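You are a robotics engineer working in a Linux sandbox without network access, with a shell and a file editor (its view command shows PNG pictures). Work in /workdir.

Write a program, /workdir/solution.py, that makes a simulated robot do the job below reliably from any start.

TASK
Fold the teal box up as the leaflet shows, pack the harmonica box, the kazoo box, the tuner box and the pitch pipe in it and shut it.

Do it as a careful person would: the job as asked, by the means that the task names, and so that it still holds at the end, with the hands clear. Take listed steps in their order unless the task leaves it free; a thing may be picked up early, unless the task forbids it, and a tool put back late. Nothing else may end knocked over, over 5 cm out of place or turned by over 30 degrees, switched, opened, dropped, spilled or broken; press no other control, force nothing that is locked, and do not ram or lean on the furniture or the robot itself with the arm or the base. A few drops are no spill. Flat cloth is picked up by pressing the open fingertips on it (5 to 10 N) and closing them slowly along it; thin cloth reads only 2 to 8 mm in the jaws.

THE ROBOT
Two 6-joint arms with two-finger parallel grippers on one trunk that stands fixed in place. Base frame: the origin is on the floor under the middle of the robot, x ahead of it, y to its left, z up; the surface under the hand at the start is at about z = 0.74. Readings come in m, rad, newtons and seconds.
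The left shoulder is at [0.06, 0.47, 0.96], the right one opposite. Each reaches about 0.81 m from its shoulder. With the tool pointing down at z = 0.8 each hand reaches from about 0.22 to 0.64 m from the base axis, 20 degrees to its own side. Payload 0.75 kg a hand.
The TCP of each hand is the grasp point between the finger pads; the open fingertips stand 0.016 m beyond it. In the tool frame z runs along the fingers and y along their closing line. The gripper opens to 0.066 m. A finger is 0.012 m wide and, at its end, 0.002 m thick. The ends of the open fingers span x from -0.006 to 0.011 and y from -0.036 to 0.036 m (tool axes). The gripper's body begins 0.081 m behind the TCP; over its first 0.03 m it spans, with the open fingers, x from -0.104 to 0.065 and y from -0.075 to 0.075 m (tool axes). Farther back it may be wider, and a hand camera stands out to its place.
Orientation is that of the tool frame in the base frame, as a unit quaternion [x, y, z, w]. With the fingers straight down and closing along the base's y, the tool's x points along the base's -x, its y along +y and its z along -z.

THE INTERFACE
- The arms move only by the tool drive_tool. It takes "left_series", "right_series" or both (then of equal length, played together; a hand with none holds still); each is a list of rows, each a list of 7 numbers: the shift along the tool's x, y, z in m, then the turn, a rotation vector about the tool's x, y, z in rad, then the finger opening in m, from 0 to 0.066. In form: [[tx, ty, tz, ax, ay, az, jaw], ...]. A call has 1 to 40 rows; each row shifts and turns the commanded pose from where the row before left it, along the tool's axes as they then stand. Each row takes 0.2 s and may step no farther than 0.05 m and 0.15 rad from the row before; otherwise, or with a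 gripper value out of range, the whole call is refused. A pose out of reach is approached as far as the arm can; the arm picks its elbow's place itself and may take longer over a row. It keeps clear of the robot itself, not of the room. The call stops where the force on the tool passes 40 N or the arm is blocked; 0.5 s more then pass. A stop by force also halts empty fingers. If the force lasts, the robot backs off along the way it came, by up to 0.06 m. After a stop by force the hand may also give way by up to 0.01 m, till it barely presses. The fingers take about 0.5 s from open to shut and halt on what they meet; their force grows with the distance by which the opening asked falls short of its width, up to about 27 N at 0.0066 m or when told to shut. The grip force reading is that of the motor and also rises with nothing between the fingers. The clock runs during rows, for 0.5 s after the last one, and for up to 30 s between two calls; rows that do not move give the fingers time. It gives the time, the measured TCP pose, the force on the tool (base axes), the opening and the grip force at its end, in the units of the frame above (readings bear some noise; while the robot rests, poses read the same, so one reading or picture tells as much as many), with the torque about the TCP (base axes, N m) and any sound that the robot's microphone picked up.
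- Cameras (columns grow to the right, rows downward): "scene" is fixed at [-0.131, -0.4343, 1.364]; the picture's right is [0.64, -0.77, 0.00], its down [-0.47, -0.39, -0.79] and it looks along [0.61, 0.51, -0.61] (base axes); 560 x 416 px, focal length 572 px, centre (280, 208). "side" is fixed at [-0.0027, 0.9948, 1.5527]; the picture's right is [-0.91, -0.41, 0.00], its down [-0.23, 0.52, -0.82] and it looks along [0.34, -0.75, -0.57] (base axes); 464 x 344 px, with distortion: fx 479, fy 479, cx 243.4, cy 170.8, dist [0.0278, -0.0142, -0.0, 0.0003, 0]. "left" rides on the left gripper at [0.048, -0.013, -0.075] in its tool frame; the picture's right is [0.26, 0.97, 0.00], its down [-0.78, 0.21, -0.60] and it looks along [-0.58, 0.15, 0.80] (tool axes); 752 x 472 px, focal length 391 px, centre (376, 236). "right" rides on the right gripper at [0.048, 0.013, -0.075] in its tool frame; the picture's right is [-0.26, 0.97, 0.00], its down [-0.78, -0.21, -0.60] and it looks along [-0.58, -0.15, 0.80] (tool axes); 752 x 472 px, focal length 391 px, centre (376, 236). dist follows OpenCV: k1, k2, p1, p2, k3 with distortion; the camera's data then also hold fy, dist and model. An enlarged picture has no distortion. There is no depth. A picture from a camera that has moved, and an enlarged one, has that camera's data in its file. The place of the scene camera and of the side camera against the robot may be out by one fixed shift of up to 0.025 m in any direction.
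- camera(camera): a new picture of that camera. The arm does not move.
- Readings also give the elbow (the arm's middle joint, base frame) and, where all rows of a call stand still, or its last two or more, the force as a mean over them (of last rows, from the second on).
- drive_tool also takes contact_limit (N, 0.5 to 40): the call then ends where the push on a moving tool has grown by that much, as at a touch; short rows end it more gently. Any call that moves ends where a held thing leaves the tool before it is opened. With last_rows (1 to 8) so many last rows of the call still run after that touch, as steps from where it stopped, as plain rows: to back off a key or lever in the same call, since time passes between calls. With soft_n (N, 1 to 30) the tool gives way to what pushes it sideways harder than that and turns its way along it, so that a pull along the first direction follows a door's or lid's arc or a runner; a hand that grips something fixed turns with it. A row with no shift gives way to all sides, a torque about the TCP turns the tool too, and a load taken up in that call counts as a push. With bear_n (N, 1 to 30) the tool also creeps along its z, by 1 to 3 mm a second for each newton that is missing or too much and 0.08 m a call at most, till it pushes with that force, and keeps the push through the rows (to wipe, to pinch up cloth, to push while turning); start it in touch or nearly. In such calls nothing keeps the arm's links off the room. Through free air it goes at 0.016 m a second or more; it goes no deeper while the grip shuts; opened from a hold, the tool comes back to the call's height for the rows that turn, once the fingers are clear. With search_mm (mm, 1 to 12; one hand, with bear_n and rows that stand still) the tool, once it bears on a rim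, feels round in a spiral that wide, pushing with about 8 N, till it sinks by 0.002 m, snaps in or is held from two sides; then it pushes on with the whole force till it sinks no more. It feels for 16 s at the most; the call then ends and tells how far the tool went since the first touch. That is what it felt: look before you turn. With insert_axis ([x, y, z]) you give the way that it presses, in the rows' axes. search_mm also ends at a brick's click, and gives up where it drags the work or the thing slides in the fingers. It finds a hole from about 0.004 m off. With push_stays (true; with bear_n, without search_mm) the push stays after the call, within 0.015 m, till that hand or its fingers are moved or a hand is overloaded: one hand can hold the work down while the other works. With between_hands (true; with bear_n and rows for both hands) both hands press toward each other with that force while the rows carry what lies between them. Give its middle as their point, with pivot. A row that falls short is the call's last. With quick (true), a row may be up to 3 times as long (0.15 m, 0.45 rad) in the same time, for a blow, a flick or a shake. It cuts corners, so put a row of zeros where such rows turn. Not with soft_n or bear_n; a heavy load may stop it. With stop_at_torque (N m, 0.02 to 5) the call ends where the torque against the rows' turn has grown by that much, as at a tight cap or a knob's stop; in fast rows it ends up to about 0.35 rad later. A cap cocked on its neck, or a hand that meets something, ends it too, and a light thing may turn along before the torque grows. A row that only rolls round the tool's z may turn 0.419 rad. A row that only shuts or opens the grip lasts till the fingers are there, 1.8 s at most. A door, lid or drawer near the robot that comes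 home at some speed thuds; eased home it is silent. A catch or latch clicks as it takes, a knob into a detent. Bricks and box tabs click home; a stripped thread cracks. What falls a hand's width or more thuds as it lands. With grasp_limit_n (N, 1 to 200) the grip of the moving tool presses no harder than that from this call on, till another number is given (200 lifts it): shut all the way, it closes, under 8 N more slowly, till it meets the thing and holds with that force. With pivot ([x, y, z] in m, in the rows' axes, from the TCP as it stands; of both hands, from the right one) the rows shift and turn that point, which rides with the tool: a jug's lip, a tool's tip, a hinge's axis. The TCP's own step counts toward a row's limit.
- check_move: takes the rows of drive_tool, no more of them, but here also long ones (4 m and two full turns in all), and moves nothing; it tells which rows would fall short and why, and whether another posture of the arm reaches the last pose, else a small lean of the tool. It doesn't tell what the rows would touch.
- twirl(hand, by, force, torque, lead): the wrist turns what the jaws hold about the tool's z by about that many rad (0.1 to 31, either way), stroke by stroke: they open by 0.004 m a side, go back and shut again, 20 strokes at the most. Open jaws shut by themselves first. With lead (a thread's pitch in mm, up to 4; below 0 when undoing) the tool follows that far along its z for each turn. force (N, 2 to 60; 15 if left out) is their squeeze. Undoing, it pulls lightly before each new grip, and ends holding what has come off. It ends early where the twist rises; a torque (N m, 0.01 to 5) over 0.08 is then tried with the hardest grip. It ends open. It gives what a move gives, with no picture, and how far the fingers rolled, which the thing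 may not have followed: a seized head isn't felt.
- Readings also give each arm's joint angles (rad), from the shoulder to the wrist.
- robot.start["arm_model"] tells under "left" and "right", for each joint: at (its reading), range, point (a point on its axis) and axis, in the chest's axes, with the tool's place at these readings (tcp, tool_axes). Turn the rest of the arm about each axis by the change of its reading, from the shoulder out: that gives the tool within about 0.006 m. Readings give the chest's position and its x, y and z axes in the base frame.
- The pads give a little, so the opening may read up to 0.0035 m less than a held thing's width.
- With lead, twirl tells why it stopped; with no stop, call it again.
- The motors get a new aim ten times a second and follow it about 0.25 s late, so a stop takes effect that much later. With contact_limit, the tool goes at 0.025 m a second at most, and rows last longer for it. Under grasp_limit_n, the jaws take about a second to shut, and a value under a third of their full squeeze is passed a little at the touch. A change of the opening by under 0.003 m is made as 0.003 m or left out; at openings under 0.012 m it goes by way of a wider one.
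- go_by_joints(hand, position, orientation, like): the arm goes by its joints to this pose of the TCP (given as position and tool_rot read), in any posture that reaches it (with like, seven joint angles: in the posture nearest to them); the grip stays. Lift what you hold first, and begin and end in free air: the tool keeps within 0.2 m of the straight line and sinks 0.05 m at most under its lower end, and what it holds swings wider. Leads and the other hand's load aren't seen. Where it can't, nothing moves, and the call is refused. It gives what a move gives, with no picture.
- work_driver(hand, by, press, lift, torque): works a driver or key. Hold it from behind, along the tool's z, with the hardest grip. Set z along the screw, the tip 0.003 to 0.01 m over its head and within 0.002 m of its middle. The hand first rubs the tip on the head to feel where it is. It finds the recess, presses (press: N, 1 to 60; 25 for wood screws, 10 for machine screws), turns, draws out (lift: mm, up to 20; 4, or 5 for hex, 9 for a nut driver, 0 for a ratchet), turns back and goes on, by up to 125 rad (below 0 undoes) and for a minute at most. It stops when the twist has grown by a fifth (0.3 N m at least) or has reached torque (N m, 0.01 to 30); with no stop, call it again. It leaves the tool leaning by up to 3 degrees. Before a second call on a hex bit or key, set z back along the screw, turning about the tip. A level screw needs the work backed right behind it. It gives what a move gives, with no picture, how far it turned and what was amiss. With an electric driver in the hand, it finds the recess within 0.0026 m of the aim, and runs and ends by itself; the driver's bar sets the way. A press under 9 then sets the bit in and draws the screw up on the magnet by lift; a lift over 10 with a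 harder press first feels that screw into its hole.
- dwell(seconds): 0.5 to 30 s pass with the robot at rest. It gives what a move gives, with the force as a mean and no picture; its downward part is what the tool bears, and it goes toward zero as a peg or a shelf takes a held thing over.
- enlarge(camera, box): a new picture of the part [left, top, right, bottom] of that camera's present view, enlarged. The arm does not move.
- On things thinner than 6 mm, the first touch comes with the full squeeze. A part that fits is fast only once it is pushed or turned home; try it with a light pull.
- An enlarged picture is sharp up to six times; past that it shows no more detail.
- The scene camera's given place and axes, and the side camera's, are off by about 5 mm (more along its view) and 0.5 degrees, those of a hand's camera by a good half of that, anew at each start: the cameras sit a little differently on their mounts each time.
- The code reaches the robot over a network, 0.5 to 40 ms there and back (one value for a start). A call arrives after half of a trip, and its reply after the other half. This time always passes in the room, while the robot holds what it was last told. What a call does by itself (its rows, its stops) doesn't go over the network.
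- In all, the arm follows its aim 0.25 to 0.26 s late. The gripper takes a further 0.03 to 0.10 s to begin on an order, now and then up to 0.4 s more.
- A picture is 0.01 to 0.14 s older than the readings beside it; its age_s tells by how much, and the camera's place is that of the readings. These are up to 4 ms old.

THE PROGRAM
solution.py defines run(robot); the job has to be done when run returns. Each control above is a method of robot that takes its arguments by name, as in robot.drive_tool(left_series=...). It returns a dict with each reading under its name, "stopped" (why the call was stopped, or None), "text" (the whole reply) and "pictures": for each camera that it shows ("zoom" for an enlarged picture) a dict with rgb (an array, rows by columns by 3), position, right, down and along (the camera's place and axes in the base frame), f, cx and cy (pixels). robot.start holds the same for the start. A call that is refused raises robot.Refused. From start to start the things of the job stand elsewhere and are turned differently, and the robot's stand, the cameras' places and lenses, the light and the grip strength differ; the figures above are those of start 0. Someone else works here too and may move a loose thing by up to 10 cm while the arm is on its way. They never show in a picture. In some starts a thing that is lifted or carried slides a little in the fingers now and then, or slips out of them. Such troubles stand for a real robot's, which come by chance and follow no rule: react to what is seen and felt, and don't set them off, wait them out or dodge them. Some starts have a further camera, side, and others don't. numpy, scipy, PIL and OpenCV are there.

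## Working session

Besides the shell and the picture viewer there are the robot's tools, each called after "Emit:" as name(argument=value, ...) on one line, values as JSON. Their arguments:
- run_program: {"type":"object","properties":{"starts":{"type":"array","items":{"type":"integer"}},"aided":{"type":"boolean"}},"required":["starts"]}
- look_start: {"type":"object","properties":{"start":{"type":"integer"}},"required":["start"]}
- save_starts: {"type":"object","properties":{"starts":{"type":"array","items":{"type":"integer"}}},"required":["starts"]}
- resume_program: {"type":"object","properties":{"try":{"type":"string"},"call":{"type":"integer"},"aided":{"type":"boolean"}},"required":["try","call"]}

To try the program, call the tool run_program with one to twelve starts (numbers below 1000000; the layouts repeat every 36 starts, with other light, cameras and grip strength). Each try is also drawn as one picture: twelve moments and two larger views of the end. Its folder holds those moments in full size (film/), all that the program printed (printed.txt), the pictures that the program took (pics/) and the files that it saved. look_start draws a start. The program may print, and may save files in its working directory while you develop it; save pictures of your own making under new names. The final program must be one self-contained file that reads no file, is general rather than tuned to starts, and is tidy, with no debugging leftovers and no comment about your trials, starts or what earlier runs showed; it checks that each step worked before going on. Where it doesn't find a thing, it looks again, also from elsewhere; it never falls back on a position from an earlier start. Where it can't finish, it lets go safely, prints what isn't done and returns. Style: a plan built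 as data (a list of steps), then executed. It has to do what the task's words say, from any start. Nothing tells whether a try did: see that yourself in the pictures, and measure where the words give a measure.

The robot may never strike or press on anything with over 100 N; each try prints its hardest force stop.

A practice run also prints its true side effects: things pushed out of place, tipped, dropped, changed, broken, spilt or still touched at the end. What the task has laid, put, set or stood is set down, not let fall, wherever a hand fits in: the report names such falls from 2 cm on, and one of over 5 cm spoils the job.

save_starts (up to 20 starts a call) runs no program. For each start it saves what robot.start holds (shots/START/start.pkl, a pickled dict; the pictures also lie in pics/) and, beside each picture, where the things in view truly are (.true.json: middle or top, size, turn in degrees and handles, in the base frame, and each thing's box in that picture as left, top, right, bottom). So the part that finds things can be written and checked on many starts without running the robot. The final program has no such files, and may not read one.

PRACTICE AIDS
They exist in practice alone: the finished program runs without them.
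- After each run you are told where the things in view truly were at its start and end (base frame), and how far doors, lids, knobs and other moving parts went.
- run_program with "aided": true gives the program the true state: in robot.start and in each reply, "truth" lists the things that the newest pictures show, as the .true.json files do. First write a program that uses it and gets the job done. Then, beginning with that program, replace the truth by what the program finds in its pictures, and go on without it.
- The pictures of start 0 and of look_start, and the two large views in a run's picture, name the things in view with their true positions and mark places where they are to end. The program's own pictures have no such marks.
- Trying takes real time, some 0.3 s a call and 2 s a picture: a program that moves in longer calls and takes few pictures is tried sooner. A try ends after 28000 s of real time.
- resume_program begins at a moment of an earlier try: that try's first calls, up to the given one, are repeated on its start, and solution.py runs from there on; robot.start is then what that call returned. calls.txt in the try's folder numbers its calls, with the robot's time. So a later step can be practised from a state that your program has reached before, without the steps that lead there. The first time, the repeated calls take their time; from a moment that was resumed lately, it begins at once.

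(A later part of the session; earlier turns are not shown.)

```bash
cd /workdir && ls
```

```text
an1.py
an2.py
an3.py
an4.py
an5.py
core.py
dev.py
eartab.py
exp.py
exp_side.py
fake.py
last.sh
lay.py
lg.sh
lib0.py
lsim.py
mk.sh
mont.py
old_prim_sweep.py
outl.py
pics
prim.py
reach.py
rect.py
runs
shots
solution.py
start0
tmp
top.py
vis0.py
```

```bash
cd /workdir && cat core.py && cat dev.py
```

```text
import numpy as np
from scipy.spatial.transform import Rotation as Rot

HANDS = ('left', 'right')
UP = np.array([0.0, 0.0, 1.0])
DOWN = np.diag([-1.0, 1.0, -1.0])
OPEN = 0.066
JOINTS = [0, 1, 3, 4, 5, 6]


def turn(v):
    v = np.asarray(v, float)
    a = np.sqrt(v @ v)
    if a < 1e-12:
        return np.eye(3)
    x, y, z = v / a
    K = np.array([[0, -z, y], [z, 0, -x], [-y, x, 0]])
    return np.eye(3) + np.sin(a) * K + (1 - np.cos(a)) * K @ K


def turn_of(R):
    return Rot.from_matrix(R).as_rotvec()


def unit(v):
    v = np.asarray(v, float)
    return v / np.linalg.norm(v)


def Rx(deg):
    return turn([np.radians(deg), 0, 0])


def Ry(deg):
    return turn([0, np.radians(deg), 0])


def Rz(deg):
    return turn([0, 0, np.radians(deg)])


def halves(row):
    shift, spin = np.array(row[:3]) / 2, np.array(row[3:6]) / 2
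    return [[float(x) for x in np.r_[t, spin, row[6]]] for t in (shift, turn(spin).T @ shift)]


class Unreachable(Exception):
    pass


class Arm:
    """Kinematics of one arm, and the aims that bring it to a pose in spite of its friction."""
    GIVE = np.array([6.5, 3.6, 4.2, 15, 15, 50]) / 1000
    MAX_REACH = 0.596

    def __init__(self, name, start):
        model, chest = start['arm_model'][name], np.array(start['chest position'])
        self.name = name
        self.q0 = np.array(model['at'])[JOINTS]
        self.points = np.array(model['point'])[JOINTS] + chest
        self.axes = np.array([unit(model['axis'][j]) for j in JOINTS])
        self.limits = np.array(model['range'])[JOINTS]
        self.p0 = np.array(model['tcp']) + chest
        self.R0 = Rot.from_matrix(np.array(model['tool_axes']).T).as_matrix()
        self.shoulder = self.points[1]
        self.offset = np.zeros(6)
        self.q = self.q0.copy()
        self.goal = self.q0.copy()
        self.aim = self.fk(self.q0)
        self.sense = np.zeros(6)
        self.trim = np.zeros(6)
        self.push = np.zeros(3)
        self.jaw = self.jaw_sent = OPEN

    def chain(self, q):
        R, t, axes, points = np.eye(3), np.zeros(3), [], []
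        for axis, point, angle in zip(self.axes, self.points, q - self.q0):
            axes.append(R @ axis)
            points.append(R @ point + t)
            r = turn(axis * angle)
            t, R = t + R @ (point - r @ point), R @ r
        return R @ self.p0 + t, R @ self.R0, np.array(axes), np.array(points)

    def fk(self, q):
        return self.chain(q)[:2]

    def jacobian(self, q):
        p, R, axes, points = self.chain(q)
        return p, R, np.vstack([np.cross(axes, p - points).T, axes.T])

    def ik(self, p, R, q):
        if np.linalg.norm(p - 0.2 * R[:, 2] - self.shoulder) > self.MAX_REACH:
            raise Unreachable('%s arm: too far' % self.name)
        q = np.array(q, float)
        for _ in range(60):
            p1, R1, J = self.jacobian(q)
            e = np.r_[p - p1, turn_of(R @ R1.T)]
            if np.abs(e).max() < 2e-5:
                if (q < self.limits[:, 0] + 0.04).any() or (q > self.limits[:, 1] - 0.04).any():
                    raise Unreachable('%s arm: joint at its end %s' % (self.name, q))
                return q
            d = np.linalg.solve(J.T @ J + 1e-6 * np.eye(6), J.T @ e)
            q += d * min(1, 0.3 / np.abs(d).max())
        raise Unreachable('%s arm: no posture' % self.name)

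    def posture(self, p, R):
        """Joint angles for a pose, elbow up and wrist unflipped."""
        d = (p - 0.2 * R[:, 2] - self.shoulder)[:2]
        heading = np.arctan2(d[1], d[0])
        seed = np.array([heading, 0.4, 1.2, 0, 1.5, 0])
        twist = Rot.from_matrix(self.fk(seed)[1].T @ R).as_quat()
        seed[5] = (2 * np.arctan2(twist[2], twist[3]) * np.sign(self.axes[5] @ self.R0[:, 2]) + np.pi) % (2 * np.pi) - np.pi
        return self.ik(p, R, seed) - self.offset

    def pose(self):
        return self.fk(self.q + self.offset)

    def target(self):
        return self.fk(self.goal + self.offset)

    def lag(self, q):
        """Middle and half width of the band in which each joint comes to rest beside its aim."""
        p, R, axes, points = self.chain(q)
        masses = [(0.8, 0.3 * points[1] + 0.7 * points[2]), (0.9, points[3]), (0.7, p - 0.11 * R[:, 2])]
        load = sum(9.81 * m * np.linalg.norm((c - self.shoulder)[:2]) for m, c in masses)
        half = 0.00205 * load
        return np.array([0, 0.004 + half, 0.008, 0, 0, 0]), np.array([0.002, half, 0.008, 0.003, 0.004, 0.0035])

    def row(self, q, jaw, push):
        """The row that takes the joints on to q while the tool pushes with the force push."""
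        self.sense = np.clip(self.sense + (q - self.goal) / 0.002, -1, 1)
        self.goal, self.jaw, self.push = q, jaw, push
        middle, half = self.lag(q)
        torque = self.jacobian(q)[2][:3].T @ push
        sense = self.sense.copy()
        sense[1:3] += (np.sign(torque) - sense)[1:3] * np.clip(-push[2] / 8, 0, 1)
        aim = q - middle + half * sense + self.trim + self.GIVE * torque
        (p0, R0), (p1, R1) = self.aim, self.fk(aim)
        self.aim = p1, R1
        if abs(jaw - self.jaw_sent) >= 0.003 or jaw in (0, OPEN):
            self.jaw_sent = jaw
        return [float(x) for x in np.r_[R0.T @ (p1 - p0), turn_of(R0.T @ R1), self.jaw_sent]]


class Rig:
    def __init__(self, robot):
        self.robot = robot
        self.arm = {h: Arm(h, robot.start) for h in HANDS}
        self.note(robot.start)

    def note(self, reply):
        if 'clock' in reply:
            self.last = reply
            for h, arm in self.arm.items():
                arm.q = np.array(reply[h + '_joint angles'])[JOINTS]
        return reply

    def sync(self, hand, q=None):
        """Go by the joints, which also makes the commanded pose known again."""
        arm = self.arm[hand]
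        q = arm.q if q is None else q
        p, R = arm.fk(q)
        self.note(self.robot.go_by_joints(hand=hand, position=p.tolist(), orientation=Rot.from_matrix(R).as_quat().tolist(),
                                          like=np.insert(q, 2, 0.0).tolist()))
        arm.aim, arm.goal, arm.trim, arm.push = (p, R), arm.q.copy(), np.zeros(6), np.zeros(3)

    def path(self, hand, marks, step=0.025):
        """Joint rows through marks, each (position, rotation, jaw, push); None keeps a value."""
        arm = self.arm[hand]
        (p0, R0), jaw0, push0, q, rows = arm.target(), arm.jaw, arm.push, arm.goal, []
        for mark in marks:
            mark = tuple(mark) + (None,) * (5 - len(mark))
            p, R, jaw, push, pace = (a if m is None else m for m, a in zip(mark, (p0, R0, jaw0, push0, step)))
            p, push, w = np.asarray(p, float), np.asarray(push, float), turn_of(R @ R0.T)
            n = max(1, int(np.ceil(max(np.linalg.norm(p - p0) / pace, np.linalg.norm(w) / min(0.1, pace * 10),
                                       np.linalg.norm(push - push0) / 6))))
            for u in np.arange(1, n + 1) / n:
                q = arm.ik(p0 + (p - p0) * u, turn(w * u) @ R0, q + arm.offset) - arm.offset
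                rows.append((q, jaw0 + (jaw - jaw0) * u, push0 + (push - push0) * u))
            p0, R0, jaw0, push0 = p, R, jaw, push
        return rows

    def play(self, paths, **options):
        n = max(len(rows) for rows in paths.values())
        done = 0
        while done < n:
            before = {h: dict(vars(self.arm[h])) for h in paths}
            series = {h + '_series': [] for h in paths}
            while done < n and max(map(len, series.values())) < 39:
                rows = {h: self.arm[h].row(*way[min(done, len(way) - 1)]) for h, way in paths.items()}
                long = any(np.linalg.norm(r[:3]) > 0.049 or np.linalg.norm(r[3:6]) > 0.149 for r in rows.values())
                for h, r in rows.items():
                    series[h + '_series'] += halves(r) if long else [r]
                done += 1
            verdict = self.robot.check_move(**series)['text']
            if 'short' in verdict:
                for h in paths:
                    vars(self.arm[h]).update(before[h])
                raise Unreachable(verdict)
            reply = self.note(self.robot.drive_tool(**series, **options))
            if reply['stopped']:
                for h in paths:
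                    arm = self.arm[h]
                    arm.aim = arm.fk(arm.q - arm.lag(arm.q)[0])
                    arm.goal, arm.trim, arm.push = arm.q.copy(), np.zeros(6), np.zeros(3)
                return reply['stopped']

    def move(self, hand, *marks, step=0.025, **options):
        return self.play({hand: self.path(hand, marks, step)}, **options)

    def travel(self, hand, mark):
        """Go through free air, joint by joint, to a mark."""
        arm = self.arm[hand]
        q0, q1 = arm.goal, arm.posture(*mark[:2])
        way = [arm.fk(q0 + (q1 - q0) * u) for u in np.linspace(0, 1, 11)]
        n = 1 + int(10 * max(max(np.linalg.norm(b[0] - a[0]) / 0.035, np.linalg.norm(turn_of(b[1] @ a[1].T)) / 0.11)
                             for a, b in zip(way, way[1:])))
        floor, rows = min(way[0][0][2], way[-1][0][2]), []
        for u in np.arange(1, n + 1) / n:
            q = q0 + (q1 - q0) * u
            p, R = arm.fk(q)
            rows.append((arm.ik(np.r_[p[:2], floor], R, q) if p[2] < floor - 0.001 else q, mark[2], np.zeros(3)))
        return self.play({hand: rows})

    def both(self, left, right, step=0.025):
        return self.play({'left': self.path('left', left, step), 'right': self.path('right', right, step)})

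    def settle(self, hand, tolerance=0.0012, tries=4):
        """Trim the aim till the free hand stands where it was sent."""
        arm = self.arm[hand]
        goal = arm.goal.copy()
        for _ in range(tries):
            miss = arm.target()[0] - arm.pose()[0]
            if np.linalg.norm(miss) < tolerance:
                break
            d = goal - arm.q
            d[:3] = np.linalg.solve(arm.jacobian(arm.q)[2][:3, :3], miss)
            d[3:] = 0
            middle, half = arm.lag(goal)
            onward = np.where(np.abs(d) > 0.0012, np.sign(d), arm.sense)
            arm.trim = np.clip(arm.trim + np.where(onward * arm.sense > 0, 0.9, 0.6) * d, -0.02, 0.02)
            arm.sense = onward
            self.play({hand: [(goal, arm.jaw, arm.push)]})
import pickle,os
_P=dict(kv.split('=') for kv in os.environ.get('PAR','').split())
def PAR(k,v): return float(_P.get(k,v))
START=2
LOG=open('log.txt','w')
def log(*a):
    print(*[np.round(x,4) if isinstance(x,(np.ndarray,float)) else x for x in a],file=LOG); LOG.flush()
CAL2={'left':[-0.4,-1.9,7.1,-4.8,-13.9,-34.4],'right':[-15.6,-10.9,9.9,54.5,-13.2,-9.8]}
class Dev(Rig):
    def __init__(s,robot):
        s.truth={}; s.n=-1; s.hist={}
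        if 'arm_model' not in robot.start or robot.start['clock']>0:
            st=pickle.load(open('/workdir/shots/%d/start.pkl'%START,'rb'))
            for k in ('arm_model','chest position'): robot.start[k]=st[k]
            if not robot.start.get('pictures'): robot.start['pictures']=st['pictures']
            s.start_pictures=st['pictures']
        else: s.start_pictures=robot.start['pictures']
        Rig.__init__(s,robot)
        s.local=getattr(robot,'local',False) is True
        if not s.local:
            for h in HANDS: s.arm[h].offset=np.array(CAL2[h])/1000
    def note(s,r):
        s.n+=1
        for t in r.get('truth',[]): s.truth[t['name']]=t
        s.cur={t['name'] for t in r.get('truth',[])}
        if r['stopped']: log('STOP',r['stopped'])
        elif 'clock' in r and not r['text'].strip().split('\n')[-1].startswith(('chest','stops so far')): log('TEXT',r['text'].strip().split('\n')[-1])
        return Rig.note(s,r)
    def cam(s,c,box=None):
        r=s.note(s.robot.enlarge(camera=c,box=[float(x) for x in box]) if box is not None else s.robot.camera(camera=c))
        return r['pictures']['zoom' if box is not None else c]
    def view(s,P,az,el,size,tag=''):
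        if s.local: s.robot.draw(np.array(P),az,el,size,tag)
    def zoom(s,P,size,cam='scene'):
        if s.local: return
        c=s.start_pictures[cam]; d=np.array(P)-c['position']; z=d@c['along']
        u=c['cx']+c['f']*(d@c['right'])/z; v=c['cy']+c['f']*(d@c['down'])/z; w=size*c['f']/z/2
        H,W=c['rgb'].shape[:2]; h=w*H/W; u=np.clip(u,w,W-w); v=np.clip(v,h,H-h)
        return s.cam(cam,[u-w,v-h,u+w,v+h])
class Box:
    def __init__(s,b):
        t=b.truth['teal box']; s.p=np.array([t['centre'][0],t['centre'][1],0.74]); s.R=Rz(t['yaw'])
    def P(s,x,y,z): return s.p+s.R@np.array([x,y,z])/1000
    def inv(s,p): return s.R.T@(p-s.p)*1000
def tipoff(side,j): return np.array([0.002,side*j/2,0.016])
def tcp(P,R,side=0,j=0): return P-R@tipoff(side,j)
def tip(b,h,side=0):
    p,R=b.arm[h].pose(); return p+R@tipoff(side,b.last[h+'_finger_gap'])
SH={'left side':'LS','right side':'RS','front wall':'FW','back wall':'BW','left front ear':'LF','right front ear':'RF','left back ear':'LB','right back ear':'RB','wall top':'WT','inner wall':'IW','lid':'LID','lid flap':'FL','left lid wing':'LW','right lid wing':'RW'}
def state(b,tag='',h=None,side=0,extra=''):
    t=b.truth['teal box']
    s=' '.join('%s=%.0f%s'%(v,b.truth['teal box '+k]['now'],'' if 'teal box '+k in b.cur else '?') for k,v in SH.items() if 'teal box '+k in b.truth and abs(b.truth['teal box '+k]['now'])>0.6)
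    e=extra
    if h: e=' tip %s F %s'%(' '.join('%.1f'%x for x in Box(b).inv(tip(b,h,side))),' '.join('%.0f'%x for x in b.last[h+'_ft_force']))
    log('%.1f'%b.last['clock'],tag,'box %d,%d,%d'%(t['centre'][0]*1000,t['centre'][1]*1000,t['yaw']),'tilt%d'%t['tilt'] if t['tilt'] else '',s,e)
```

```bash
cd /workdir && cat prim.py && cat exp.py && cat exp_side.py && cat mk.sh lg.sh
```

```text
def sin(deg): return np.sin(np.radians(deg))
def cos(deg): return np.cos(np.radians(deg))
def atan2(y, x): return np.degrees(np.arctan2(y, x))
def rest_after(angle): return max(0.0, 0.595 * (angle - 14.5))

class Frame:
    """A place on the table; coordinates in it are in mm."""
    def __init__(self, p, yaw):
        self.p, self.yaw, self.R = np.array([p[0], p[1], 0.74]), yaw, Rz(yaw)
    def at(self, x, y, z=0):
        return self.p + self.R @ np.array([x, y, z]) / 1000
    def local(self, p):
        return self.R.T @ (p - self.p) * 1000
    def sub(self, x, y, yaw):
        return Frame(self.at(x, y), self.yaw + yaw)

def boxframe(b):
    t = b.truth['teal box']; return Frame(t['centre'], t['yaw'])

TAPER = 0.079
class Fork:
    """The open hand astride a crease. The frame's x points inward; lean > 0 tips the wrist inward."""
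    def __init__(self, b, hand, frame, flip, length=48.5, strip=0):
        self.b, self.hand, self.F, self.s, self.L, self.strip = b, hand, frame, flip, length, strip
    def rest(self, angle): return 2 * rest_after(angle / 2) if self.strip else rest_after(angle)
    def R(self, lean):
        return self.F.R @ Ry(lean) @ Rz(-90 * self.s) @ DOWN
    def mark(self, finger, u, z, lean, gap, jaw=None, push=(0, 0), pace=None):
        R = self.R(lean)
        return (tcp(self.F.at(u, 0, z), R, finger * self.s, gap / 1000), R, np.clip(gap if jaw is None else jaw, 0, 66) / 1000,
                self.F.R @ [push[0], 0, -push[1]], pace)
    def gap(self): return self.b.last[self.hand + '_finger_gap'] * 1000
    def grip(self): return self.b.last[self.hand + '_grip_force']
    def tip(self, finger): return self.F.local(tip(self.b, self.hand, finger * self.s))[[0, 2]]
    def go(self, *marks, **k): return self.b.move(self.hand, *marks, **k)
    def st(self, tag):
        f = lambda s: ','.join('%.1f' % x for x in self.tip(s))
        state(self.b, tag, extra='out %s in %s gap %.1f grip %.1f F %s' % (f(-1), f(1), self.gap(), self.grip(), ','.join('%.0f' % x for x in self.F.R.T @ self.b.last[self.hand + '_ft_force'])))
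        if self.b.local and PAR('con',0): log('    ',self.b.robot.contacts())
        if self.b.local and tag[0] == '*': self.b.view(self.F.at(0,0,40),self.F.yaw+90,0,0.19,tag)
    def face(self, angle, r):
        r = r - self.strip
        return np.array([-self.strip * cos(angle / 2) - r * cos(angle) - 1.5 * sin(angle),
                         1.5 + self.strip * sin(angle / 2) + r * sin(angle) - 1.5 * cos(angle)])
    def span(self, u, angle, lean):
        """Opening at which the outer finger touches the panel, the inner one standing at u."""
        d = self.face(angle, np.linspace(0, self.L, 100)) - [[u], [3.5]]
        depth, width = np.array([sin(lean), cos(lean)]) @ d, np.array([-cos(lean), sin(lean)]) @ d
        return (width - TAPER * depth)[depth >= min(0, depth[-1])].max()
    def lean_for(self, u, angle, depth):
        d = self.face(angle, self.L) - [u, 3.5]
        return atan2(d[1], -d[0]) - np.degrees(np.arcsin(min(1, depth / np.hypot(*d))))
    def stand(self, u, lean, gap, press, high=None, aside=0):
        if high: self.b.travel(self.hand, self.mark(1, u - aside, high, lean, gap))
        if aside: self.go(self.mark(1, u - aside, 14, lean, gap))
        self.go(self.mark(1, u, 11, lean, gap)); self.b.settle(self.hand)
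        self.go(self.mark(1, u, 3.5, lean, gap, pace=0.004), self.mark(1, u, 3.5, lean, gap, push=(0, press)))
    def stroke(self, start, goal, high=None, aside=0, press=PAR('press',15)):
        edge = self.face(start, self.L); depth = max(edge[1] - 3.5, -1)
        lean0 = np.interp(start, [2, 12], [-2.6, 0])
        self.stand(61 + edge[0], lean0, 66, press, high, aside); self.st('stand')
        u = self.tip(1)[0]
        g = self.span(u, start, lean0)
        self.go(*[self.mark(1, u, 3.5, lean0, max(j, g), j, (2, press)) for j in (62.9, g - 3, g - 6.1, g - 6.1)], grasp_limit_n=np.interp(start, [3, 12, 30], [10, 7, PAR('sq',6)])); self.st('touch')
        self.F = self.F.sub(self.tip(1)[0] - u, 0, 0)
        angles = np.r_[np.arange(start, start + 4, 1 if start < 5 else 4), np.arange(start + 4, goal, 4), goal]
        leans = np.array([self.lean_for(u, a, depth) for a in angles])
        leans -= (leans[0] - lean0) * np.clip(1 - (angles - start) / 30, 0, 1)
        way = [(a, l, self.span(u, a, l)) for a, l in zip(angles, leans) if l <= 42.01 and a < l + 86]
        way = way[:1 + np.argmax([w[1] for w in way]) + 3] if len(way) == len(angles) else [w for w, a in zip(way, angles) if w[0] == a]
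        self.go(*[self.mark(1, u, 3.5, l, g, g - np.interp(a, [70, 110], [8, 3]), (2, press + 0.1 * l)) for a, l, g in way])
        self.st('*fold %.0f' % way[-1][0])
        rest = self.rest(way[-1][0]); back = [w for w in way[::-2] if w[0] >= rest - 8]; u = self.tip(1)[0]
        self.go(*[self.mark(1, u, 3.5, l, min(66, g + 2), None, (0, np.interp(a, [rest, rest + 20], [4, press]))) for a, l, g in back],
                self.mark(1, u, 11, back[-1][1], min(66, back[-1][2] + 4)))
        self.st('rest')
        return rest
    def lay(self, start, goal, depth=PAR('depth',9), most=PAR('most',20)):
        """Take the panel by its edge, bear down on it and lay it over."""
        r, edge = self.L - depth, self.face(start, self.L)
        lean0 = max(-10, start - 86)
        def lean(a): return np.clip(a - 84, lean0, np.interp(a, [150, 170], [42, 20]))
        def on(a, push, gap=2): return self.mark(-1, *self.face(a, r + np.interp(a, [110, 140], [0, PAR('out', 0)])), lean(a), gap, gap if gap > 2 else 0, push)
        def load(a): return (np.interp(a, [75, 100, 130, 145, 165], [1, 4, PAR('in', 5), PAR('in', 5) + 1, 3]), np.interp(a, [70, 95, 125, 145], [5, 14, 15, most]))
        self.go(self.mark(0, edge[0] + 3, self.L + 14, lean0, 36), self.mark(0, self.face(start, r)[0] + 1.5, self.face(start, r)[1], lean0, 30)); self.b.settle(self.hand)
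        self.go(on(start, (0, 0)), on(start, (0, 0)), grasp_limit_n=200); self.st('*grip')
        self.go(*[on(a, load(a)) for a in np.linspace(start, 132, 14)]); self.st('*swung')
        self.go(*[on(a, load(a), np.interp(a, [132, 138], [6, 15])) for a in np.linspace(132, goal, 10)]); self.st('*laid')
        rest = self.rest(goal)
        def ease(a): return np.array(load(a)) * np.interp(a, [rest, rest + 25, goal], [0.2, 0.65, 0.8]) * [0, 1]
        self.go(*[on(a, ease(a), 15) for a in np.linspace(goal, 134, 5)], on(132, ease(132)), on(132, ease(132)))
        self.go(*[on(a, ease(a)) for a in np.linspace(132, rest, 12)])
        self.go(self.mark(0, *self.face(rest, r), lean(rest), 36), self.mark(0, 0, self.L + 14, 0, 36)); self.st('*rest')
        return rest

def prod(b, hand, P, z, push=0, tilt=None, pace=None, roll=0):
    """The shut fingertips on a point, leaning as much as the reach asks."""
    d = (P - b.arm[hand].shoulder)[:2]
    if tilt is None: tilt = np.clip(np.degrees(np.arcsin(np.clip((np.hypot(*d) - 0.57) / 0.2, 0, 1))), 0, 36)
    R = Rz(atan2(d[1], d[0])) @ Ry(-tilt) @ Rz(roll) @ DOWN
    return tcp(P + UP * z / 1000, R), R, 0, -push * UP, pace

def hold(b, hand, P, push, high=70, **k):
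    b.travel(hand, prod(b, hand, P, high, **k))
    b.move(hand, prod(b, hand, P, 11, **k)); b.settle(hand)
    b.move(hand, prod(b, hand, P, 4, pace=0.004, **k), prod(b, hand, P, 4, push, **k))

def rise(b, hand, by=0.07):
    b.move(hand, (None, None, None, np.zeros(3)), (b.arm[hand].target()[0] + by * UP,))

def drag(b, box, goal):
    """Press on the floor of the blank and draw it over the table."""
    hold(b, 'left', box.p, 12)
    b.move('left', *[prod(b, 'left', box.p + u * (goal - box.p), 4, 12) for u in np.linspace(0, 1, 12)[1:]])
    rise(b, 'left')

def carry(b, box, goal, angle, sx=-1):
    """Take a raised side and set the box elsewhere."""
    fork = lambda F: Fork(b, 'left', F.sub(96.5 * sx, 0, 90 + 90 * sx), -sx)
    def on(F, r, gap, lift=0):
        f = fork(F); u, z = f.face(angle, r)
        return f.mark(0, u + 1.5, z + lift, angle - 90, gap)
    b.travel('left', on(box, 75, 36)); b.move('left', on(box, 55, 36)); b.settle('left')
    b.move('left', on(box, 24, 36), on(box, 24, 0), on(box, 24, 0), grasp_limit_n=200); state(b, 'held')
    way = [Frame(box.p + u * (goal.p - box.p), box.yaw + u * (goal.yaw - box.yaw)) for u in np.linspace(0, 1, 9)]
    b.move('left', *[on(F, 24, 0, 3) for F in way], on(goal, 24, 0), step=0.015)
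    b.move('left', on(goal, 24, 36), on(goal, 24, 36), on(goal, 75, 36)); state(b, 'carried')

def ear(b, box, sx, sy, side, start, goal, flip, r=PAR('er',35), up=PAR('eup',29)):
    """Grip an ear from above and swing it in."""
    def on(a, gap, higher=0):
        def axes(s, a):
            u, inward = np.array([sx * cos(s), 0, sin(s)]), np.array([-sx * sin(s), 0, cos(s)])
            return u, np.array([0, sy * cos(a), 0]) + sin(a) * inward
        s = np.interp(a, [start, 70], [side, min(side + 3, 86)])
        u, x = axes(np.interp(a, [start, 70], [87, s]), min(a, PAR('most', 145)))
        R = box.R @ np.array([flip * x, np.cross(-u, flip * x), -u]).T
        u, out = axes(s, a)
        return tcp(box.at(*([sx * 96.5, sy * 73.3, 1.5 + higher] + up * u + r * out)), R), R, gap / 1000
    b.travel('left', on(start, 36, 45)); b.move('left', on(start, 36, 24)); b.settle('left')
    lift = PAR('lift', 4)
    b.move('left', on(start, 36, -3), on(start, 36), on(start, 0), on(start, 0), on(start, 0, lift), grasp_limit_n=200); state(b, 'ear held')
    for part in np.split(np.linspace(start, goal, 24), 3):
        b.move('left', *[on(a, 0, lift) for a in part]); state(b, 'swing %.0f' % part[-1])
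    rest = rest_after(goal)
    b.move('left', *[on(a, 0, lift) for a in np.linspace(goal, rest, 10)]); state(b, 'back')
    b.move('left', on(rest, 0), on(rest, 26), on(rest, 26), on(rest, 26, 45)); state(b, 'ear rest')

def chain(wall, top, inner, r):
    """Outer face of the front wall, the wall top and the inner wall up to r, in the front's section."""
    p, points = np.array([0, 1.5]), []
    for angle, length in ((wall, 48.1), (wall + top, 6.9), (wall + top + inner, r)):
        along, out = np.array([-cos(angle), sin(angle)]), np.array([-sin(angle), -cos(angle)])
        points += [p + 1.5 * out + u * length * along for u in np.linspace(0, 1, 25)]
        p = p + length * along
    return np.array(points)

def prebend(b, now):
    A = lambda: Fork(b, 'left', boxframe(b).sub(0, -124.6, 90), 1, 53.7)
    both = lambda: now(b, 'wall top') + now(b, 'inner wall')
    A().stroke(0, 40, high=80)
    for k in range(6):
        A().stroke(both(), 88)
        if both() > 36: break
    rise(b, 'left', 0.08)

def roll_over(b, box, now, x=PAR('x', -62)):
    """The right fingertips take the front up and over while the left hand holds the floor down."""
    R = box.R @ Rx(-25) @ Rz(-90) @ DOWN
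    stand = lambda z, push=0, pace=None: (tcp(box.at(PAR('ax', -45), PAR('ay', 15), z), R), R, 0, -push * UP, pace)
    b.travel('left', stand(90)); b.move('left', stand(11)); b.settle('left'); b.move('left', stand(4, pace=0.004), stand(4, 20))
    F = box.sub(x, -76.5, 90)
    def on(u, z, tilt, push=(0, 0), corner=1):
        R = F.R @ Rz(-PAR('aim', 12)) @ Ry(-tilt) @ Rz(180) @ DOWN
        return F.at(u, 0, z) - R @ [0.002 + 0.005 * corner, 0, 0.016], R, 0, F.R @ [push[0], 0, -push[1]]
    def under(wall, top, inner, depth, tilt, inward=0, down=0):
        total = wall + top + inner
        slope = min(180 - total, 73 + tilt)
        corner = np.sign(180 - tilt - total)
        return on(*(chain(wall, top, inner, 46.8)[-1] - (depth + 5 - 5 * corner) * np.array([cos(slope), sin(slope)])), tilt, (inward, down), corner)
    def follow(keys):
        keys = np.array(keys, float)
        for k0, k1 in zip(keys, keys[1:]):
            b.move('right', *[under(*(k0 + u * (k1 - k0))) for u in np.linspace(0, 1, 7)[1:]]); state(b, 'up %d,%d' % tuple(k1[:2]), 'right'); b.view(F.at(0, 0, 40), F.yaw + 90, 0, 0.25)
    fw = PAR('fw', 88)
    for k in range(3):
        wall, top = now(b, 'front wall'), now(b, 'wall top')
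        edge = chain(wall, top, 0, 46.8)[-1]
        depth = min(PAR('deep', 20), edge[1] - 6)
        if k == 0: b.travel('right', on(edge[0] - 14, 70, 25))
        b.move('right', on(edge[0] - 14, edge[1] - depth, 25)); b.settle('right')
        first = (wall, top, 0, depth, 25, 0, 0)
        b.move('right', under(*first)); state(b, 'wedge', 'right')
        if depth > 17: break
        peak = (42, top + 18, 8, depth, 30, 2, -1)
        follow([first, (wall + 14, top + 19, 9, depth, 28, 2, -2), peak, (16, top + 2, 0, depth, 25, 0, 0)])
        b.move('right', on(*(chain(16, top, 0, 46.8)[-1] - [20, depth]), 25)); state(b, 'eased')
    follow([first, (wall + 26, top + 16, 6, depth, 32, 4, -1), (fw, top + 16, 6, depth, 45, 4, 0), (fw, 55, 9, depth, 43, 3, 4), (fw + 1, 86, 10, depth, 40, 1, 8)])

def curl(b, box, r=PAR('r',30)):
    f = Fork(b, 'left', box.sub(PAR('cx', 62), -76.5, 90), PAR('cflip',1))
    #        inner, lean, clear, push in, push down
    keys = np.array([(8, -6, 8, 0, 0), (18, -4, 5, 0, 7), (32, 0, -2, 0, 8), (52, 9, -4, 0, 6)], float)
    def on(k, higher=0):
        inner, lean, clear, inward, down = k
        P = chain(90, 90, inner, r); P[-1, 1] = max(P[-1, 1], 14); d = (P - P[-1]).T
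        depth, width = np.array([sin(lean), cos(lean)]) @ d, np.array([-cos(lean), sin(lean)]) @ d
        span = (width - TAPER * depth)[depth >= -1].max()
        return f.mark(1, P[-1, 0], P[-1, 1] + higher, lean, span + max(clear, 0), span + clear, (inward, down))
    p, R = b.arm['left'].target()
    f.go((None, None, None, np.zeros(3)), (box.at(-30, 45, 85),), (box.at(62, 45, 90),), (box.at(62, 20, 100), f.R(5), 0.04)); state(b, 'unanchored')
    f.go(on(keys[0], 35), on(keys[0], 14)); b.settle('left'); f.go(on(keys[0])); f.st('*above')
    for k0, k1 in zip(keys, keys[1:]):
        stop = f.go(*[on(k0 + u * (k1 - k0)) for u in np.linspace(0, 1, 6)[1:]], grasp_limit_n=200); f.st('*%d' % k1[0])
        if stop: break
        if k1[0] == 32:
            rise(b, 'right', 0.012); b.move('right', (b.arm['right'].target()[0] + box.R @ [-0.02, -0.07, 0.04],)); b.travel('right', PARK['right']); f.st('*alone')
    l0, l1, low = PAR('l0', 16), PAR('l1', 5), PAR('low', 8)
    def astride(lean, gap, z, jaw, down=0):
        depth = (51 - z) / cos(lean) - gap * sin(lean)
        u = -1.5 + (gap + TAPER * depth) * cos(lean) - depth * sin(lean)
        return f.mark(1, u, z, lean, gap, jaw, (0, down))
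    for k in range(int(PAR('n', 5))):
        g = f.gap()
        f.go(astride(l0, g + 3, low, g + 3), astride(l0, g + 3, low, g + 3)); f.st('*seated')
        f.go(*[astride(l0 + (l1 - l0) * u, max(9, g - 12 * u), low + PAR('lf', 4) * u, 0) for u in np.linspace(0, 1, 7)]); f.st('*shut')
        if f.gap() < 12: break
    f.go(astride(l1, f.gap(), low + 2, 0), astride(l0, f.gap(), low, 0, 6)); f.st('*seat')
    p, R = b.arm['left'].target()
    f.go((p, R, 0.016, np.zeros(3)), (p, R, 0.03), (None, R, 0.05), (p + 0.07 * UP, f.R(0))); f.st('*off')
PARK={'right':([0.33,-0.2,0.93],DOWN,0.0),'left':([0.40,0.25,0.93],DOWN,0.066)}
def now(b,n): return b.truth['teal box '+n]['now']
def run(robot):
    b=Dev(robot)
    for h in HANDS: b.sync(h)
    if b.local:
        robot.setfold(LS=82,RS=82,LF=77,RF=77,WT=PAR('wt',14)); robot.hide=('side','back ear'); b.note(robot.dwell(seconds=0.5))
    else:
        rise(b,'left',0.08); b.cam('side'); b.cam('scene')
    state(b,'PREBENT')
    roll_over(b,boxframe(b),now)
    if now(b,'front wall')<75: return
    curl(b,boxframe(b))
    b.travel('left',PARK['left'])
    state(b,'END'); b.zoom(boxframe(b).at(0,-40,20),0.3,'scene'); b.zoom(boxframe(b).at(0,-40,20),0.3,'side')
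PARK={'right':([0.33,-0.2,0.93],DOWN,0.0),'left':([0.40,0.25,0.93],DOWN,0.066)}
def now(b,n): return b.truth['teal box '+n]['now']
def side(b,sx,skip=False):
    n=('left','right')[sx>0]+' side'
    A=lambda:Fork(b,'left',boxframe(b).sub(96.5*sx,0,90+90*sx),-sx)
    if not skip:
        A().stroke(0,33,high=70)
        for k in range(4):
            A().stroke(now(b,n),125)
            if now(b,n)>50: break
    else: b.travel('left',A().mark(0,-20,70,-10,36))
    A().lay(now(b,n),PAR('goal',166)); rise(b,'left',0.03)
def run(robot):
    b=Dev(robot)
    for h in HANDS: b.sync(h)
    if b.local:
        robot.setfold(LS=56); b.note(robot.dwell(seconds=0.5)); robot.hide=('ear','wall','wing','lid')
        side(b,-1,True); return
    rise(b,'left',0.06); b.cam('side'); b.cam('scene')
    side(b,-1,True)
    carry(b,boxframe(b),Frame((0.39,0.18),0),now(b,'left side'))
    side(b,1)
    state(b,'SIDES')
cat core.py dev.py prim.py exp.py > solution.py
OMP_NUM_THREADS=1 OPENBLAS_NUM_THREADS=1 python3 lsim.py ${1:-2} ${2:-0}
d=$(ls -d runs/* | tail -1); echo $d; cut -c1-${1:-190} $d/log.txt; tail -4 $d/printed.txt | cut -c1-300
```

```bash
cd /workdir && ls runs runs/033_start2 runs/033_start2/pics shots/2 shots/2/pics 2>/dev/null | head -100; nproc; free -g
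```

```text
runs:
002_start0
003_start0
004_start0
005_start0
006_start2
007_start2
008_start2
009_start2
010_start2
011_start2
012_start2
013_start2
014_start2
015_start2
016_start2
017_start2
018_start2
019_start2
020_start2
020_start38
021_start2
022_start2
023_start2
024_start2
025_start2
026_start2
027_start2
028_start2
029_start2
030_start2
031_start2
032_start2
033_start2

runs/033_start2:
calls.txt
film
film.png
log.txt
pics
printed.txt
solution.py

runs/033_start2/pics:
388_side.json
388_side.png
389_scene.json
389_scene.png
467_zoom.json
467_zoom.png
468_zoom.json
468_zoom.png

shots/2:
pics
start.pkl

shots/2/pics:
000_left.json
000_left.png
000_left.true.json
000_right.json
000_right.png
000_right.true.json
000_scene.json
000_scene.png
000_scene.true.json
000_side.json
000_side.png
000_side.true.json
2
               total        used        free      shared  buff/cache   available
Mem:               3           0           3           0           0           3
Swap:              0           0           0
```

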